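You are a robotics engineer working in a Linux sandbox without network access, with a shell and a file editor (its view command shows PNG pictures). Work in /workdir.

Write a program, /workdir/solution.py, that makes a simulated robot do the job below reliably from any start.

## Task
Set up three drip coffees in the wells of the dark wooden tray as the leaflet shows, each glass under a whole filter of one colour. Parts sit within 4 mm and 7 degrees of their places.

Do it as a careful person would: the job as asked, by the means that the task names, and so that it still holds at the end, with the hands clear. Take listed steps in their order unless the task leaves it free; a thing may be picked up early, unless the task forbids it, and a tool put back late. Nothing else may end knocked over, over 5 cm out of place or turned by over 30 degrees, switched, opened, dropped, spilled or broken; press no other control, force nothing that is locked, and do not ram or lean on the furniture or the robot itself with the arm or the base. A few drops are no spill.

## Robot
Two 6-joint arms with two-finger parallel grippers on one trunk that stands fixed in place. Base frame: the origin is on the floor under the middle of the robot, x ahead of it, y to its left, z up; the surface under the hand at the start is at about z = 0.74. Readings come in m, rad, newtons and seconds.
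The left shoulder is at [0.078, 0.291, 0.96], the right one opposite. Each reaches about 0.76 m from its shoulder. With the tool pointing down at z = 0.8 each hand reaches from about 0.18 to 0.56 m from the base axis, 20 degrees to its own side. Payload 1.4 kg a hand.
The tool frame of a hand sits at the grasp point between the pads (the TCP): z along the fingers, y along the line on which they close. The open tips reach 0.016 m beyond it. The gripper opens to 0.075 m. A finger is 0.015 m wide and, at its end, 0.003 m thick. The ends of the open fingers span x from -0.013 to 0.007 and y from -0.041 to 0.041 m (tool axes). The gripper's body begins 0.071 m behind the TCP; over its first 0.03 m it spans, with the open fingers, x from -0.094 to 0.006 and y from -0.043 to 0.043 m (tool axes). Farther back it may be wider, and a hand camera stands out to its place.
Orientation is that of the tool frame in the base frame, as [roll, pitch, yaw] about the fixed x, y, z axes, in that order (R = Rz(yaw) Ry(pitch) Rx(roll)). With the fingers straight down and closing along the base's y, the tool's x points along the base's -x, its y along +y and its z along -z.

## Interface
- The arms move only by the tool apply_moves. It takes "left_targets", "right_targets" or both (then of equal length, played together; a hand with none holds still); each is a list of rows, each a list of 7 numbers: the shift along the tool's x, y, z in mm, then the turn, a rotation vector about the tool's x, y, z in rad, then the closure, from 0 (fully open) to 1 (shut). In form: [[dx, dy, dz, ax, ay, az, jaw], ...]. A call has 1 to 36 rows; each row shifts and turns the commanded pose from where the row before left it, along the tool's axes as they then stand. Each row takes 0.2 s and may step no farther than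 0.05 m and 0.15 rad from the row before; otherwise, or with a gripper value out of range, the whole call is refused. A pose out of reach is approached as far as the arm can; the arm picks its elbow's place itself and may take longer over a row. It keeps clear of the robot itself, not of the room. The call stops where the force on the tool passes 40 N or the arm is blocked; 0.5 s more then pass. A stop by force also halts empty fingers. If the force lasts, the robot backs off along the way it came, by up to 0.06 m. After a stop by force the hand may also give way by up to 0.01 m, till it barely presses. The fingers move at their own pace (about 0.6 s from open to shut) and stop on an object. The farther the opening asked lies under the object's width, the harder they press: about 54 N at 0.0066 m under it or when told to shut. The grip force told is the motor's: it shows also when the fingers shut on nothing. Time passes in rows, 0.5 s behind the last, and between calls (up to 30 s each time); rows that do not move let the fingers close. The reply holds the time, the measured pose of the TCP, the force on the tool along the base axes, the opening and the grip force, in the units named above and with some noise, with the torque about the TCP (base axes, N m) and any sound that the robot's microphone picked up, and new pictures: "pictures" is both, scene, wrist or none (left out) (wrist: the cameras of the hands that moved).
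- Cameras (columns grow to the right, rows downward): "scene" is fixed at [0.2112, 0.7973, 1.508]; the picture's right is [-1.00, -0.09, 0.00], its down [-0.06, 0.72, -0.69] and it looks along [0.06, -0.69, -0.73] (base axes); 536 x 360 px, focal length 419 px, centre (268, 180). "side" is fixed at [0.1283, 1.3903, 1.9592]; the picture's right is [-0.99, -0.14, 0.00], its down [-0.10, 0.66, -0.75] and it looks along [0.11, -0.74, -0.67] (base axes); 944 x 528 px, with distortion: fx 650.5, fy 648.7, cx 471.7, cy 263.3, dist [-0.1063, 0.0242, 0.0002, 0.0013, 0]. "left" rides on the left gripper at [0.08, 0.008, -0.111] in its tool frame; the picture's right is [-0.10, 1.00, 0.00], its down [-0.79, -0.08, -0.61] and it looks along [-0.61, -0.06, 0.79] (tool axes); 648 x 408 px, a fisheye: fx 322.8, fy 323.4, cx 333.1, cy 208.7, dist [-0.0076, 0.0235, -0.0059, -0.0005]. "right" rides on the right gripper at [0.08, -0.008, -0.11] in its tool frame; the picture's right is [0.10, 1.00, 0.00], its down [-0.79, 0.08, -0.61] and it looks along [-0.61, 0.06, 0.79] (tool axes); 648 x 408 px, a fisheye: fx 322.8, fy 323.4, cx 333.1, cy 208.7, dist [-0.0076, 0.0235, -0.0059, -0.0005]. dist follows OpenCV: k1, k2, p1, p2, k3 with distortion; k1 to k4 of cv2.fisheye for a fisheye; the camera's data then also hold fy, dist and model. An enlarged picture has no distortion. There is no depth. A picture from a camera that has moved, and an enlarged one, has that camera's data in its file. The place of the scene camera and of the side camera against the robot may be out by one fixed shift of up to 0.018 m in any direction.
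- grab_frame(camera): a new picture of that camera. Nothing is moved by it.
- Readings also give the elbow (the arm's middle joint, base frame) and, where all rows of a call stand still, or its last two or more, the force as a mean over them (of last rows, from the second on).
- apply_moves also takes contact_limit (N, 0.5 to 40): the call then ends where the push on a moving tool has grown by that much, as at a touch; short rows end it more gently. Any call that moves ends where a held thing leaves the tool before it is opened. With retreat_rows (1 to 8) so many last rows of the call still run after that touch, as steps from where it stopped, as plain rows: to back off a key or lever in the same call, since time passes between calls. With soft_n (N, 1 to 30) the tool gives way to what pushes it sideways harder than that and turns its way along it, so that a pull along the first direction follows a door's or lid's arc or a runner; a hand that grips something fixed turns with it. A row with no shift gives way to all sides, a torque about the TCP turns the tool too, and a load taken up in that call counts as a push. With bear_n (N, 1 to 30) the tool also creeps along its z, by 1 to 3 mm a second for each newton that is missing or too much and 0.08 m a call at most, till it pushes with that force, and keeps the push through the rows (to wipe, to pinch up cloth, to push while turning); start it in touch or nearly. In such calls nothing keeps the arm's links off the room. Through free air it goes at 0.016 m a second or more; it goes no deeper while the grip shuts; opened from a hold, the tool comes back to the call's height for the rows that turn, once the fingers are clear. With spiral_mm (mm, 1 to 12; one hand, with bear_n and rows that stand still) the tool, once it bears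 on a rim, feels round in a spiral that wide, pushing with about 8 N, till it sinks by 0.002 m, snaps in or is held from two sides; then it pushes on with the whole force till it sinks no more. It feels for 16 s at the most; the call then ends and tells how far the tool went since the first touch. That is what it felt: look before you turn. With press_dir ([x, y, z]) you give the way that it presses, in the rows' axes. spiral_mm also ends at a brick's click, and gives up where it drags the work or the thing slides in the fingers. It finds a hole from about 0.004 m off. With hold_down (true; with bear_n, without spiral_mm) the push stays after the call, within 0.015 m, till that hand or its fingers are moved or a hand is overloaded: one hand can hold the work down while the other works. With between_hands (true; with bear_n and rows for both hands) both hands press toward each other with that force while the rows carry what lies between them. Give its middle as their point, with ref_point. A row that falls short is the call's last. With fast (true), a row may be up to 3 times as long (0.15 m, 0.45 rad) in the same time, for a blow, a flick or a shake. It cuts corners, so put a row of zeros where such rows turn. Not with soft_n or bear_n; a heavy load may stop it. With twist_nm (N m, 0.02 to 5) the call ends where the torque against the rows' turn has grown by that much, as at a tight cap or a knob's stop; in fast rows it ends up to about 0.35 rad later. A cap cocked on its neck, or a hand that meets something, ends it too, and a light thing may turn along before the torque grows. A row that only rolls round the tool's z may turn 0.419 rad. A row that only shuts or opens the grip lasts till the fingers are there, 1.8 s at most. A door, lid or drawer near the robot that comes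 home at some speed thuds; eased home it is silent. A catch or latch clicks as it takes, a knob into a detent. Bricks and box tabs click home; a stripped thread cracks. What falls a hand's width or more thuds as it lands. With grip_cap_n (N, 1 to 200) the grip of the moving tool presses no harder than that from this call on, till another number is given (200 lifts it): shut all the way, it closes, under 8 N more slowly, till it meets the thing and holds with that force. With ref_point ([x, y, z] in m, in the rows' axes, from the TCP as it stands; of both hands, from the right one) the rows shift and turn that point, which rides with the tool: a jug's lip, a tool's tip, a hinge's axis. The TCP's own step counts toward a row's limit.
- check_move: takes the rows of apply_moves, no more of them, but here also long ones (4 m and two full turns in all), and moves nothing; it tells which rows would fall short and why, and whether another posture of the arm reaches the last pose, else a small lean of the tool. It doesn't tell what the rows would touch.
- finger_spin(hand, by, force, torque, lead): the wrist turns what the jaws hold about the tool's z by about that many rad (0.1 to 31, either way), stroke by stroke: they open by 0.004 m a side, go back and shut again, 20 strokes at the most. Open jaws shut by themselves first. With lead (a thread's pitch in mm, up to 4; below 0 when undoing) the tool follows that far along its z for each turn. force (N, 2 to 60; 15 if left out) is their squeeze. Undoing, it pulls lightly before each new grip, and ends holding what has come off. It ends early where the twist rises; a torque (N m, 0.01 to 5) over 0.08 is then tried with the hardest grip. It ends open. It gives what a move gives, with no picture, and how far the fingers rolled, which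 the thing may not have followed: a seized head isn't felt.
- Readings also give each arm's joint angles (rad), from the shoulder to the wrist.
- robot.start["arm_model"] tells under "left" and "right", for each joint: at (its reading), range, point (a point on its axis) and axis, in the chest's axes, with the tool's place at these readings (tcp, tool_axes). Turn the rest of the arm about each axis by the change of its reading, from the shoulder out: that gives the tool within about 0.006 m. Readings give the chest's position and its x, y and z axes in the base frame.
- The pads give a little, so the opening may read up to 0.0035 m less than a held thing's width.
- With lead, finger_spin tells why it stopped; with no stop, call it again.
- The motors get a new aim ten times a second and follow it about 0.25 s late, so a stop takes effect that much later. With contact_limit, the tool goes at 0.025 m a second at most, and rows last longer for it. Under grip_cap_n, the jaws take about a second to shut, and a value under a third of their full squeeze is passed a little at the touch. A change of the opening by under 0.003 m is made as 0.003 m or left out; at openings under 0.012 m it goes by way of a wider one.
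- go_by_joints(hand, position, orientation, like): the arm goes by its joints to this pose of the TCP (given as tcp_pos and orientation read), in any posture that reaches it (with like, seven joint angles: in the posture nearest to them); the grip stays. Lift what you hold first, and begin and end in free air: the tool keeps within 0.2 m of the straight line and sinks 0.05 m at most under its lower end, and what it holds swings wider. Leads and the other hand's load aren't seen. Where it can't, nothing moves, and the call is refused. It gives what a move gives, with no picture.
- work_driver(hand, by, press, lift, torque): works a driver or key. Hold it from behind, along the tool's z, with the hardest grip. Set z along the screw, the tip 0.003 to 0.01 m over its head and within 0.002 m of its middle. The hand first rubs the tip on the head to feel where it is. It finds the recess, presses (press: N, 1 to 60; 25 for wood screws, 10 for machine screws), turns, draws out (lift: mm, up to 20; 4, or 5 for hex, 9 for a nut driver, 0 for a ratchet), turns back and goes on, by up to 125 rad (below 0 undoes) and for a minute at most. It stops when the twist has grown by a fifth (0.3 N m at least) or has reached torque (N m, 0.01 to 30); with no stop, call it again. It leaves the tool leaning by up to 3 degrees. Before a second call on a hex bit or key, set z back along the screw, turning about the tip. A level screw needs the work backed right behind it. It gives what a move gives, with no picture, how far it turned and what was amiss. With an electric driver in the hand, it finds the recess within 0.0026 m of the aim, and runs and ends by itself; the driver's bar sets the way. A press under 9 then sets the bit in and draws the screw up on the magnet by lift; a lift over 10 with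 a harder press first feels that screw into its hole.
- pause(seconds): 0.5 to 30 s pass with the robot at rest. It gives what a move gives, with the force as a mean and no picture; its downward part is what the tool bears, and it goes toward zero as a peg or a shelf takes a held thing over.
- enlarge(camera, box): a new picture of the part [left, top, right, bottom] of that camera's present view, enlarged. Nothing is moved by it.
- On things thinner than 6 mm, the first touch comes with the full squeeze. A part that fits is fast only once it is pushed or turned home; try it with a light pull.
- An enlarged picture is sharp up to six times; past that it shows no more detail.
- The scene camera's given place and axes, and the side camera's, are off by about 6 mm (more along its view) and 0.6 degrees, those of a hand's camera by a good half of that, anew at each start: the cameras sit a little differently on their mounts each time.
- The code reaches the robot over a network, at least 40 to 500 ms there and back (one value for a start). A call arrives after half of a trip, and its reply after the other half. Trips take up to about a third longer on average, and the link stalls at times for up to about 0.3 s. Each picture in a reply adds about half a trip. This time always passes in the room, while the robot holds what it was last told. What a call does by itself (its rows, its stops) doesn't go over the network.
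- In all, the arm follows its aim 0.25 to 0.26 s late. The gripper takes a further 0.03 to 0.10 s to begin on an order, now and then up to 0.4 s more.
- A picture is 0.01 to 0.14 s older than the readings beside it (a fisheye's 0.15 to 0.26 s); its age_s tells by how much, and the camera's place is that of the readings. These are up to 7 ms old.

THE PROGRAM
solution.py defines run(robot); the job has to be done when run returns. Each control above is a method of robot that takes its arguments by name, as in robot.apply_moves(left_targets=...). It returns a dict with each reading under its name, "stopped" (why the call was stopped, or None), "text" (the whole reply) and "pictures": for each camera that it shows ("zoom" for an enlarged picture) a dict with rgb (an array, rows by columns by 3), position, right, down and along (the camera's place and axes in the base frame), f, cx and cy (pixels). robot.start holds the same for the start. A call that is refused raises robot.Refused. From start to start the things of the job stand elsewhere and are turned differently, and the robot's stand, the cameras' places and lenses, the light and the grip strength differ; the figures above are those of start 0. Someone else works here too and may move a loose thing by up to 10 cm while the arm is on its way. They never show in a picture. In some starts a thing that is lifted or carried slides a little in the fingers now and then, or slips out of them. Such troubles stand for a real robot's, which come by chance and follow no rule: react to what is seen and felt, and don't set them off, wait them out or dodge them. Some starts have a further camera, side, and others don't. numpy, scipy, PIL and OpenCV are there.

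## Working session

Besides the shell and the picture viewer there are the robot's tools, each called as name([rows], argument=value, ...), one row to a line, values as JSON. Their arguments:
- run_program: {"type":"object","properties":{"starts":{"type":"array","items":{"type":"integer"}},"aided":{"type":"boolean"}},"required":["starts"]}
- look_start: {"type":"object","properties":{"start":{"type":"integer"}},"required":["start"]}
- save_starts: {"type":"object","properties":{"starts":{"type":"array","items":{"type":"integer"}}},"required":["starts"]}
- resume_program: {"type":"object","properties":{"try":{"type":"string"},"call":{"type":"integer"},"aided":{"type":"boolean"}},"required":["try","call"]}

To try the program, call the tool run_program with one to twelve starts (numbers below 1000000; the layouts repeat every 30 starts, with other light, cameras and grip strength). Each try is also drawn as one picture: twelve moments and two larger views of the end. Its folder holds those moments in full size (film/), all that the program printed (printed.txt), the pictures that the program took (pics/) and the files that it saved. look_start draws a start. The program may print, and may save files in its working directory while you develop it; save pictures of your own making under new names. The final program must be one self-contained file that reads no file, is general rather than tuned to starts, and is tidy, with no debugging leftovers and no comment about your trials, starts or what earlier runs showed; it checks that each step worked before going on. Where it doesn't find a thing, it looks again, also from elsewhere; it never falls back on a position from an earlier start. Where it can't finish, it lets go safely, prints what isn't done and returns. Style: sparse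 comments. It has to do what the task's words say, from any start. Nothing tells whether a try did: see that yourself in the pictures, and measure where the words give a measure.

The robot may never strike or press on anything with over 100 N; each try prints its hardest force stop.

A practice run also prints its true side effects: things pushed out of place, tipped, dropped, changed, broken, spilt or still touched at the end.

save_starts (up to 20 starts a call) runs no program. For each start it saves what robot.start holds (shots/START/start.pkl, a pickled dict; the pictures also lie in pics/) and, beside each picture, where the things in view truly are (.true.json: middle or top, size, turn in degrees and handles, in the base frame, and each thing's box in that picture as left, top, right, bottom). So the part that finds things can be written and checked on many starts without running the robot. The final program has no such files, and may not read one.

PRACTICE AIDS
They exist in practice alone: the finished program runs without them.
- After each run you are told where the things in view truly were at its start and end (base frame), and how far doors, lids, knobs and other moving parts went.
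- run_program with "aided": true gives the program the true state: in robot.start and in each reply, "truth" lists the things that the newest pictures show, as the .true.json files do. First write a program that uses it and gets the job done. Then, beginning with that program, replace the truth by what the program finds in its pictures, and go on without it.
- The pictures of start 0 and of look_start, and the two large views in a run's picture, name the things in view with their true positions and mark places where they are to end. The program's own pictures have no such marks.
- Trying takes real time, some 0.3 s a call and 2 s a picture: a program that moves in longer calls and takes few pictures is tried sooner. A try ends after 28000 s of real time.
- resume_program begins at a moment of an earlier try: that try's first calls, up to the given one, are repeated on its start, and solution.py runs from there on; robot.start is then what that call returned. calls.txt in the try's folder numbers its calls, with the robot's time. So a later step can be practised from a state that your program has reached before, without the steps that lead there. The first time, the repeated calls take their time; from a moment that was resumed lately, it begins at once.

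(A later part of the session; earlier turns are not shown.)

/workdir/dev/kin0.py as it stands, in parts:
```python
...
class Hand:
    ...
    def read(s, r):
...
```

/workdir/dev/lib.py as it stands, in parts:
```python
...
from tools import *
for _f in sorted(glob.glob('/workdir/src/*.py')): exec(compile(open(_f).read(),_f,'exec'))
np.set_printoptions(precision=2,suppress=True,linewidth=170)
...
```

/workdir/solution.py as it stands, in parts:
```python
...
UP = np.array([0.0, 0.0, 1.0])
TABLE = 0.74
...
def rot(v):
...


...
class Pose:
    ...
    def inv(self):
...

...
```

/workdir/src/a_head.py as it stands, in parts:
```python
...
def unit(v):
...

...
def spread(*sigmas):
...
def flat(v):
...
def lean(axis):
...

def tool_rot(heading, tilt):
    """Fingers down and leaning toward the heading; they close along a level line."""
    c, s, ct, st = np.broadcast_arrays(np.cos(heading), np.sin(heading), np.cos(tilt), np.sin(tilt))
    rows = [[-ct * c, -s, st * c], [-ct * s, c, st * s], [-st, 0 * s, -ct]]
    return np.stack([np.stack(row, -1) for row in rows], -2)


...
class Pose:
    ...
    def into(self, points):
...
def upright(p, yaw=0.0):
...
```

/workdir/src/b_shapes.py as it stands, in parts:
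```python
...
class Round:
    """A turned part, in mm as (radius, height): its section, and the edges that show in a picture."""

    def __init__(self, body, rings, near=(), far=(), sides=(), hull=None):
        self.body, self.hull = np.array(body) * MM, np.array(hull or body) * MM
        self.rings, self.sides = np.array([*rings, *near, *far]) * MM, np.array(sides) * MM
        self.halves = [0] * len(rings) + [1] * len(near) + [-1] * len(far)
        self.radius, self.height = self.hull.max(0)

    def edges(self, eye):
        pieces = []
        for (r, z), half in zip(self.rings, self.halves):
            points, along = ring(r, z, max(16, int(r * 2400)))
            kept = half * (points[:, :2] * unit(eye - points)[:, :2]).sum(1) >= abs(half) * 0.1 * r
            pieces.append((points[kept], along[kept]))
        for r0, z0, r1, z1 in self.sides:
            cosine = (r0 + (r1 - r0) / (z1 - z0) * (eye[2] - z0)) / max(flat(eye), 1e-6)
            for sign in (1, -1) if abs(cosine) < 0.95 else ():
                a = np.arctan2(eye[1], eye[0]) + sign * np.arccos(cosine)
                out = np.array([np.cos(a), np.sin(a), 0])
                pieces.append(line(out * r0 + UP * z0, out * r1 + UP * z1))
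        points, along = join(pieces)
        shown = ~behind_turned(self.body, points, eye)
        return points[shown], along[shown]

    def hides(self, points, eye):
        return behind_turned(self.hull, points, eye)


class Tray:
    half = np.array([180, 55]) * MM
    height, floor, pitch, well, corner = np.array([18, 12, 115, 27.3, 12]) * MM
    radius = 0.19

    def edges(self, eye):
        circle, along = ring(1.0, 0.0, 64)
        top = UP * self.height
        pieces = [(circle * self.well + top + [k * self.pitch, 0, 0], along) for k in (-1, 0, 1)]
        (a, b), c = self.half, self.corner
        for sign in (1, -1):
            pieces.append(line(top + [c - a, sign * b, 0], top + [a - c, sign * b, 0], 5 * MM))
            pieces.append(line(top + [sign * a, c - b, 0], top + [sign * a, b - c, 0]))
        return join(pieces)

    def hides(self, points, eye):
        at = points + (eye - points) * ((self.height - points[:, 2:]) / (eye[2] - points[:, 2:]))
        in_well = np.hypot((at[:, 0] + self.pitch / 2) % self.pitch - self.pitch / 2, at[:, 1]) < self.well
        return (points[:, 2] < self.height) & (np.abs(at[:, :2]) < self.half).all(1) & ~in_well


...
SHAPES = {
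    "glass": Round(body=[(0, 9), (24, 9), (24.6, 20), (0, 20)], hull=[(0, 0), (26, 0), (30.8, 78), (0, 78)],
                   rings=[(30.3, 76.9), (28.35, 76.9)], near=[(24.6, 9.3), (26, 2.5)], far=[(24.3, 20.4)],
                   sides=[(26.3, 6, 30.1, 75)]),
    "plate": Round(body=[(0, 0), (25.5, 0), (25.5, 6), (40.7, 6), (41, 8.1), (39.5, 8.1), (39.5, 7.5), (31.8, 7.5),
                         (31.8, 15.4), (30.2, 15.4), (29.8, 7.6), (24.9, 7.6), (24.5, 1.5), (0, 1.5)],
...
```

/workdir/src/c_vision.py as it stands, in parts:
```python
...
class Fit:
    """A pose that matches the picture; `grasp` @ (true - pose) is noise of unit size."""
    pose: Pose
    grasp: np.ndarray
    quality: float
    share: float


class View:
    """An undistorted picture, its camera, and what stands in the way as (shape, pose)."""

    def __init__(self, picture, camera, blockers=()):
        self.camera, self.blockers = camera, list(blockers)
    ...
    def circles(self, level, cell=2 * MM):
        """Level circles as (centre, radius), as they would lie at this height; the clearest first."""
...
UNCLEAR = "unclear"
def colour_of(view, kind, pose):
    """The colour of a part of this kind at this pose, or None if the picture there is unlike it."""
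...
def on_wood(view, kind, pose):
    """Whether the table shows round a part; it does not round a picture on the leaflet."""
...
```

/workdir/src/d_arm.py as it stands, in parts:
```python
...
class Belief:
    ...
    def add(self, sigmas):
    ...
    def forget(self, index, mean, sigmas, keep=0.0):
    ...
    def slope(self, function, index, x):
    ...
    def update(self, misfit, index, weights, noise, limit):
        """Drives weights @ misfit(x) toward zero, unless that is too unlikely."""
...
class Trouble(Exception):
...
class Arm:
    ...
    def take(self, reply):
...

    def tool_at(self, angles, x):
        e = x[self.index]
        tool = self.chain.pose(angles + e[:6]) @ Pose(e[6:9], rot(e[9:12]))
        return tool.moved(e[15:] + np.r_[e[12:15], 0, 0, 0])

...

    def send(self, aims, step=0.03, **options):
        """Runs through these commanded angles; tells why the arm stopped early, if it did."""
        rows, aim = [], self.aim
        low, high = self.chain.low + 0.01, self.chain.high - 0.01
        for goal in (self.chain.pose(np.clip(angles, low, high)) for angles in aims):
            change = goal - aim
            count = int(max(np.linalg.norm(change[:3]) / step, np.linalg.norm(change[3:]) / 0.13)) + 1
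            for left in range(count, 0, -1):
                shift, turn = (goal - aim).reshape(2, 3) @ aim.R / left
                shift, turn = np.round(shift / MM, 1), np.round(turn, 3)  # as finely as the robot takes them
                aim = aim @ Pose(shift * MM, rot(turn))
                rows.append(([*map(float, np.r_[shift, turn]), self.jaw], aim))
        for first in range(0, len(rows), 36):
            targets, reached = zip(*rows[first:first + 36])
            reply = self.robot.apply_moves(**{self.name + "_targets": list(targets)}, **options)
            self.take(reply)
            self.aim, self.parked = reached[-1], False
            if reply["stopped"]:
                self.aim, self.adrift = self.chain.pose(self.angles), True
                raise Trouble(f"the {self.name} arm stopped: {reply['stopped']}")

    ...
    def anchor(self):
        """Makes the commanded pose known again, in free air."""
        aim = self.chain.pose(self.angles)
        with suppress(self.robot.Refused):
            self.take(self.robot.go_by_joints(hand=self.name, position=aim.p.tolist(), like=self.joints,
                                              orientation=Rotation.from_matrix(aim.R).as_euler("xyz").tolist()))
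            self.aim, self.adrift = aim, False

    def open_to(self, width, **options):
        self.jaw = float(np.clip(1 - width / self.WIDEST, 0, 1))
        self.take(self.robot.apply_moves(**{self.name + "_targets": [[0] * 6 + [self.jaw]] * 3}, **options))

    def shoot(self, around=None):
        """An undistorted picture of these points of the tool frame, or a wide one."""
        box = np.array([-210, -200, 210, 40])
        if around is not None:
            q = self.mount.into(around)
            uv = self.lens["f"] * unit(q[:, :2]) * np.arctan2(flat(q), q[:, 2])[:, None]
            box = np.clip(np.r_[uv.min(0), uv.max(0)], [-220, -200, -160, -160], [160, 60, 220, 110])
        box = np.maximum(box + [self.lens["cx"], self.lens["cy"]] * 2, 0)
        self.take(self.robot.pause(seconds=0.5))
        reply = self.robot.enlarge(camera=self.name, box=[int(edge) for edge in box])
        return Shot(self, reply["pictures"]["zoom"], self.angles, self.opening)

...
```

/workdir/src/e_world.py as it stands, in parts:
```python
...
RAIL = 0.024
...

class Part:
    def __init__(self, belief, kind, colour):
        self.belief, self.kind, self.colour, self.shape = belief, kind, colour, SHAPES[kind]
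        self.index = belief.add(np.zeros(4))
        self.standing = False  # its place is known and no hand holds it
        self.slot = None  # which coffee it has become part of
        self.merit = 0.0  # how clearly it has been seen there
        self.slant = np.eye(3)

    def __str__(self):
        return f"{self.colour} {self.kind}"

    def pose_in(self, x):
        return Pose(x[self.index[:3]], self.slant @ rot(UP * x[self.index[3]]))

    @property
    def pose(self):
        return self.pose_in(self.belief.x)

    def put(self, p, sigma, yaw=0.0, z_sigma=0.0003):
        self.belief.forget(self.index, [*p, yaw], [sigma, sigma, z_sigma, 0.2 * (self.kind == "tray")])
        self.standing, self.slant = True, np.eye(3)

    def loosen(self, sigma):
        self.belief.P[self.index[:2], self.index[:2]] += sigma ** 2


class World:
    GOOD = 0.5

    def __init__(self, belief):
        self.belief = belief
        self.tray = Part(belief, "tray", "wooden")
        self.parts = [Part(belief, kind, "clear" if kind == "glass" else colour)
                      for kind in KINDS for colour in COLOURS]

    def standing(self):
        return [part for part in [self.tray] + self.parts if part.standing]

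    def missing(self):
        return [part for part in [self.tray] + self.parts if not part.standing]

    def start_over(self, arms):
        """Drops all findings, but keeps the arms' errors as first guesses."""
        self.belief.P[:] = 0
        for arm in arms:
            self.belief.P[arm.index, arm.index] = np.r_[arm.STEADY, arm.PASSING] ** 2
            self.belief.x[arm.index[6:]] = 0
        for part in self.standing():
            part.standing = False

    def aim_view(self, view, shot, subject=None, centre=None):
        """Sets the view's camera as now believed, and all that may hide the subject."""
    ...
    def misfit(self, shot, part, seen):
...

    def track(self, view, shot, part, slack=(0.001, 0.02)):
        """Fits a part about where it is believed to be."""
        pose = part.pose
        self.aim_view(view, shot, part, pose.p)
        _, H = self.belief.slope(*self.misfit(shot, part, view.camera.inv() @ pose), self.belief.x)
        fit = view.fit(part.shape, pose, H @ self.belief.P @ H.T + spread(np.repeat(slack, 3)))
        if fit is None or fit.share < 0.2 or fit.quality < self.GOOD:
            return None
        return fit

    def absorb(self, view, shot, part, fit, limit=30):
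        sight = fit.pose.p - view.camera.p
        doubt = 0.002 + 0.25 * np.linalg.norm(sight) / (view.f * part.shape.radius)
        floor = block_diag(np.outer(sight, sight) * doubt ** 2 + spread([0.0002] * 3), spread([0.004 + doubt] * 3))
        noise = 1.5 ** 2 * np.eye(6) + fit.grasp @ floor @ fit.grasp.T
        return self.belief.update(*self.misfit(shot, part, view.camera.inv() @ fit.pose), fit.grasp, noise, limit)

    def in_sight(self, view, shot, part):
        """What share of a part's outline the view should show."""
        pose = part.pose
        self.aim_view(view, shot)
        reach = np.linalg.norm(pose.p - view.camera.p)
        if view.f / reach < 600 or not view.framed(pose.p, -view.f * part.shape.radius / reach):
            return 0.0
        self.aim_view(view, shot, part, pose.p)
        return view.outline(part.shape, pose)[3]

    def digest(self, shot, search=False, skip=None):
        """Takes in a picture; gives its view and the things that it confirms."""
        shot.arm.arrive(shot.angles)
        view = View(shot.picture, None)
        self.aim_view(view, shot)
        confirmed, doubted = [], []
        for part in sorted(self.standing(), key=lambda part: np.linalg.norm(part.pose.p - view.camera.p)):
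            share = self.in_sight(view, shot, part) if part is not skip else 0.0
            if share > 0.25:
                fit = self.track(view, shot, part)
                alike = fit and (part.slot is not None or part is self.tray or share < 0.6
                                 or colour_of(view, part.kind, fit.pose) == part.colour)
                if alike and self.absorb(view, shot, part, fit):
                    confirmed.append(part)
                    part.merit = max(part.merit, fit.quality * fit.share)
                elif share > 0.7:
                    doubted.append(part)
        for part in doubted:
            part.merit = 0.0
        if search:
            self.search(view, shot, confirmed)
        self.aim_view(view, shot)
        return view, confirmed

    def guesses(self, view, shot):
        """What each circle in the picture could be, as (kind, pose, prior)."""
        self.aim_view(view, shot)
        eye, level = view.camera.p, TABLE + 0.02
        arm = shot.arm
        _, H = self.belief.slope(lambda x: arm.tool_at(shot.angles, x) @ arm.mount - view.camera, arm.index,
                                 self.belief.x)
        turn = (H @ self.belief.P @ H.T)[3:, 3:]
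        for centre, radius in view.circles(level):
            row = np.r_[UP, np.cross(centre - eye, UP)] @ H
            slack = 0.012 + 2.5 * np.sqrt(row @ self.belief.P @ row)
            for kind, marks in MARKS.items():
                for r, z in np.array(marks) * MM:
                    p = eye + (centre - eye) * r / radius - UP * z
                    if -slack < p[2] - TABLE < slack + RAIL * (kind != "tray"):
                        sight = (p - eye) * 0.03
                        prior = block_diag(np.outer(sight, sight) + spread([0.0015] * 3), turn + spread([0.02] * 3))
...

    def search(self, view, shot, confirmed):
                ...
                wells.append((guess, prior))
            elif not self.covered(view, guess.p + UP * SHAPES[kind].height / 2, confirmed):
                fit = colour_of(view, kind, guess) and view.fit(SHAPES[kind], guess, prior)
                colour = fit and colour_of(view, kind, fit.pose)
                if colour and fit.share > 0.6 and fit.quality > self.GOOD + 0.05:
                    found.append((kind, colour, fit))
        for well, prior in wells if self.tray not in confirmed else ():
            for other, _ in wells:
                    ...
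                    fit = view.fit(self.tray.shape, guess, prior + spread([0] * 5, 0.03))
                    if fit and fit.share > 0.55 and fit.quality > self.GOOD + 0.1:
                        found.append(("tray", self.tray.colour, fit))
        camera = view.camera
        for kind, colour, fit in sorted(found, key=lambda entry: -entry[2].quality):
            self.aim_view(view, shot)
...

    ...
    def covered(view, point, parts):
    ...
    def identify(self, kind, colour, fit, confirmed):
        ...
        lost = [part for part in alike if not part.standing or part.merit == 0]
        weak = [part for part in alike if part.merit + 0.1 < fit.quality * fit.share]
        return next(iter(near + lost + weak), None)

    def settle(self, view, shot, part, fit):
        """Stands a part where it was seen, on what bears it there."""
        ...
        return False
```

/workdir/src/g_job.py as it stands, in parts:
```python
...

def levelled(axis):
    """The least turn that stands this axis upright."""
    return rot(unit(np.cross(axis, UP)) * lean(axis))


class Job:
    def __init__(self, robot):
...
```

```bash
cd /workdir && cat > dev/ed.py <<'EOF'
def sub(f,a,b,cnt=1):
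    s=open(f).read(); assert a in s,(f,a); open(f,'w').write(s.replace(a,b,cnt))
def cut(f,a,b,new):
    s=open(f).read(); i=s.index(a); j=s.index(b,i) if b else len(s); open(f,'w').write(s[:i]+new+s[j:])
A,B,C,D,E,F,G=['/workdir/src/'+n+'.py' for n in 'a_head b_shapes c_vision d_arm e_world f_plan g_job'.split()]
EOF
python3 - <<'EOF'
import sys; sys.path.insert(0,'dev')
from ed import *
# ---- arm: one place for calls
sub(D,'''    def tool_at(self''','''    def call(self, control, **arguments):
        try:
            return getattr(self.robot, control)(**arguments)
        except self.robot.Refused as refusal:
            raise Trouble(f"{control} was refused: {refusal}") from refusal

    def tool_at(self''')
sub(D,'self.robot.apply_moves(**{self.name + "_targets": list(targets)}, **options)','self.call("apply_moves", **{self.name + "_targets": list(targets)})')
sub(D,'def send(self, aims, step=0.03, **options):','def send(self, aims, step):')
sub(D,'self.take(self.robot.apply_moves(**{self.name + "_targets": [[0] * 6 + [self.jaw]] * 3}, **options))','self.take(self.call("apply_moves", **{self.name + "_targets": [[0] * 6 + [self.jaw]] * 3}, **options))')
sub(D,'self.take(self.robot.pause(seconds=0.5))','self.take(self.call("pause", seconds=0.5))')
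sub(D,'self.robot.enlarge(camera=','self.call("enlarge", camera=')
cut(D,'        with suppress(self.robot.Refused):','    def open_to','''        with suppress(Trouble):
            self.take(self.call("go_by_joints", hand=self.name, position=aim.p.tolist(), like=self.joints,
                                orientation=Rotation.from_matrix(aim.R).as_euler("xyz").tolist()))
            self.aim, self.adrift = aim, False

''')

# ---- world
cut(E,'class Part:','class World:','''CLEAR = {"glass": 0.57, "plate": 0.66, "chamber": 0.68, "press": 0.66, "lid": 0.7, "tray": 0.6}  # a find's least quality


class Part:
    def __init__(self, belief, kind, colour):
        self.belief, self.kind, self.colour, self.shape = belief, kind, colour, SHAPES[kind]
        self.index = belief.add(np.zeros(4))
        self.standing = False  # its place is known and no hand holds it
        self.slot = None  # which coffee it has become part of
        self.merit, self.sightings = 0.0, 0  # how clearly and how often it has been seen there
        self.slant = np.eye(3)
        self.tries, self.last_seen = 0, None

    def __str__(self):
        return f"{self.colour} {self.kind}"

    def pose_in(self, x):
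        return Pose(x[self.index[:3]], self.slant @ rot(UP * x[self.index[3]]))

    @property
    def pose(self):
        return self.pose_in(self.belief.x)

    @property
    def askew(self):
        return self.slant[2, 2] < 1

    @property
    def sure(self):
        return self.standing and self.merit > 0 and self.sightings > 1

    def put(self, p, sigma, yaw=0.0):
        self.belief.forget(self.index, [*p, yaw], [sigma, sigma, 0.0003, 0.2 * (self.kind == "tray")])
        self.standing, self.slant = True, np.eye(3)

    def lay(self, pose):
        """Notes a pose that is not upright."""
        self.belief.forget(self.index, [*pose.p, 0], [0.005, 0.005, 0.005, 0])
        self.standing, self.slant = True, levelled(pose.R[:, 2]).T

    def loosen(self, sigma):
        self.belief.P[self.index[:2], self.index[:2]] += sigma ** 2


''')
sub(E,'in mm\n\n\nCLEAR','in mm\nCLEAR')
sub(E,'''    GOOD = 0.5

''','')
cut(E,'    def standing(self):','    def start_over','''    def standing(self):
        return [part for part in [self.tray] + self.parts if part.standing]

    def unsure(self):
        return [part for part in [self.tray] + self.parts if not part.sure]

''')
cut(E,'    def track(self','    def in_sight','''    def track(self, view, shot, part, slack=(0.001, 0.02)):
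        """Fits a part about where it is believed to be."""
        pose = part.pose
        self.aim_view(view, shot, part, pose.p)
        _, H = self.belief.slope(*self.misfit(shot, part, view.camera.inv() @ pose), self.belief.x)
        fit = view.fit(part.shape, pose, H @ self.belief.P @ H.T + spread(np.repeat(slack, 3)))
        least = 0.33 if part.kind == "lid" and part.slot is not None else 0.45  # a seated lid has faint edges
        return fit if fit and fit.share > part.shape.least and fit.quality > least else None

    def absorb(self, view, shot, part, fit, limit=30):
        sight = fit.pose.p - view.camera.p
        doubt = 0.002 + 0.25 * np.linalg.norm(sight) / (view.f * min(part.shape.radius, 0.25 * fit.share))
        floor = block_diag(np.outer(sight, sight) * doubt ** 2 + spread([0.0002] * 3),
                           spread([0.004 + doubt + 0.1 * part.askew] * 3))
        noise = 1.5 ** 2 * np.eye(6) + fit.grasp @ floor @ fit.grasp.T
        if not self.belief.update(*self.misfit(shot, part, view.camera.inv() @ fit.pose), fit.grasp, noise, limit):
            return False
        if part.askew:
            part.slant = levelled(fit.pose.R[:, 2]).T
        part.merit, part.sightings = max(part.merit, fit.merit), part.sightings + 1
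        return True

''')
cut(E,'        for part in sorted(self.standing(), key','        for part in doubted:','''        for part in sorted(self.standing(), key=lambda part: np.linalg.norm(part.pose.p - view.camera.p)):
            sunk = part.kind == "press" and part.slot is not None
            share = 0.0 if part is skip or sunk else self.in_sight(view, shot, part)
            if share > 1.2 * part.shape.least:
                fit = self.track(view, shot, part, (0.002, 0.05) if part.askew else (0.001, 0.02))
                loose = part is not self.tray and part.slot is None and not part.askew
                alike = fit and (not loose or share < 0.6
                                 or colour_of(view, part.kind, fit.pose) in (part.colour, UNCLEAR))
                if alike and self.absorb(view, shot, part, fit):
                    confirmed.append(part)
                elif share > 0.7:
                    doubted.append(part)
''')
cut(E,'        for centre, radius in view.circles(level):','            row = ','''        for centre, radius in view.circles(level):
''')
sub(E,'''if -slack < p[2] - TABLE < slack + RAIL * (kind != "tray"):''','''if -slack < p[2] - TABLE < slack + RAIL * (kind != "tray") and lean(eye - p) < 1.2:''')
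cut(E,'''            elif not self.covered(view, guess.p''','        for well, prior in wells','''            elif not self.covered(view, guess.p + UP * SHAPES[kind].height / 2, confirmed):
                fit = colour_of(view, kind, guess) and view.fit(SHAPES[kind], guess, prior)
                colour = fit and fit.share > 0.6 and fit.quality > CLEAR[kind] and colour_of(view, kind, fit.pose)
                if colour and colour != UNCLEAR and (self.on_tray(fit.pose.p) or on_wood(view, kind, fit.pose)):
                    found.append((kind, colour, fit))
''')
sub(E,'fit.quality > self.GOOD + 0.1','fit.quality > CLEAR["tray"]')
sub(E,'sorted(found, key=lambda entry: -entry[2].quality)','sorted(found, key=lambda entry: (entry[0] != "plate", -entry[2].quality))')
sub(E,'part.merit + 0.1 < fit.quality * fit.share]','part.merit + 0.1 < fit.merit]')
cut(E,'    def settle(self',None,'''    def on_tray(self, p):
        return self.tray.standing and (np.abs(self.tray.pose.into(p)[:2]) < Tray.half).all()

    def settle(self, view, shot, part, fit):
        """Stands a part where it was seen, on what bears it there, unless something clearer stands there."""
        rivals = [other for other in self.parts if other.standing and part not in (other, self.tray)
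                  and flat(other.pose.p - fit.pose.p) < max(other.shape.radius, part.shape.radius)]
        if any(other.slot is not None or other.merit > fit.merit + 0.2 * ((part.kind == "plate") - (other.kind == "plate"))
               for other in rivals):
            return False
        before = self.belief.x.copy(), self.belief.P.copy(), dict(vars(part))
        levels = [RAIL, 0.0] if part.kind == "plate" else [0.0]
        if part is not self.tray and self.on_tray(fit.pose.p):
            in_well = abs((self.tray.pose.into(fit.pose.p)[0] / Tray.pitch + 0.5) % 1 - 0.5) * Tray.pitch < 0.006
            levels = [Tray.floor, Tray.height] if in_well else [Tray.height]
        for level in levels:
            part.put([*fit.pose.p[:2], TABLE + level], 0.1, np.arctan2(fit.pose.R[1, 0], fit.pose.R[0, 0]))
            part.merit, part.sightings = 0.0, 0
            if self.absorb(view, shot, part, fit, 20):
                for other in rivals:
                    other.standing = False
                return True
        self.belief.x, self.belief.P = before[:2]
        vars(part).update(before[2])
        return False
''')
sub(C,'''    share: float

''','''    share: float

    @property
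    def merit(self):
        return self.quality * self.share

''')
sub(B,'''    """A turned part, in mm as (radius, height): its section, and the edges that show in a picture."""
''','''    """A turned part, in mm as (radius, height): its section, and the edges that show in a picture."""
    least = 0.2  # the share of its outline that it takes to fit it
''')
sub(B,'np.array([18, 12, 115, 27.3, 12])','np.array([18, 11, 115, 27.3, 12])')
sub(B,'    radius = 0.19\n','    radius, least = 0.19, 0.08\n')
sub(A,'''def tool_rot(''','''def levelled(axis):
    """The least turn that stands this axis upright."""
    return rot(unit(np.cross(axis, UP)) * lean(axis))


def tool_rot(''')
EOF
sed -n '/^class Planner/,$p' src/f_plan.py | head -5
```

```text
class Planner:
    FAIR = 4.0

    def __init__(self, world, arms):
        self.world, self.arms = world, arms
```

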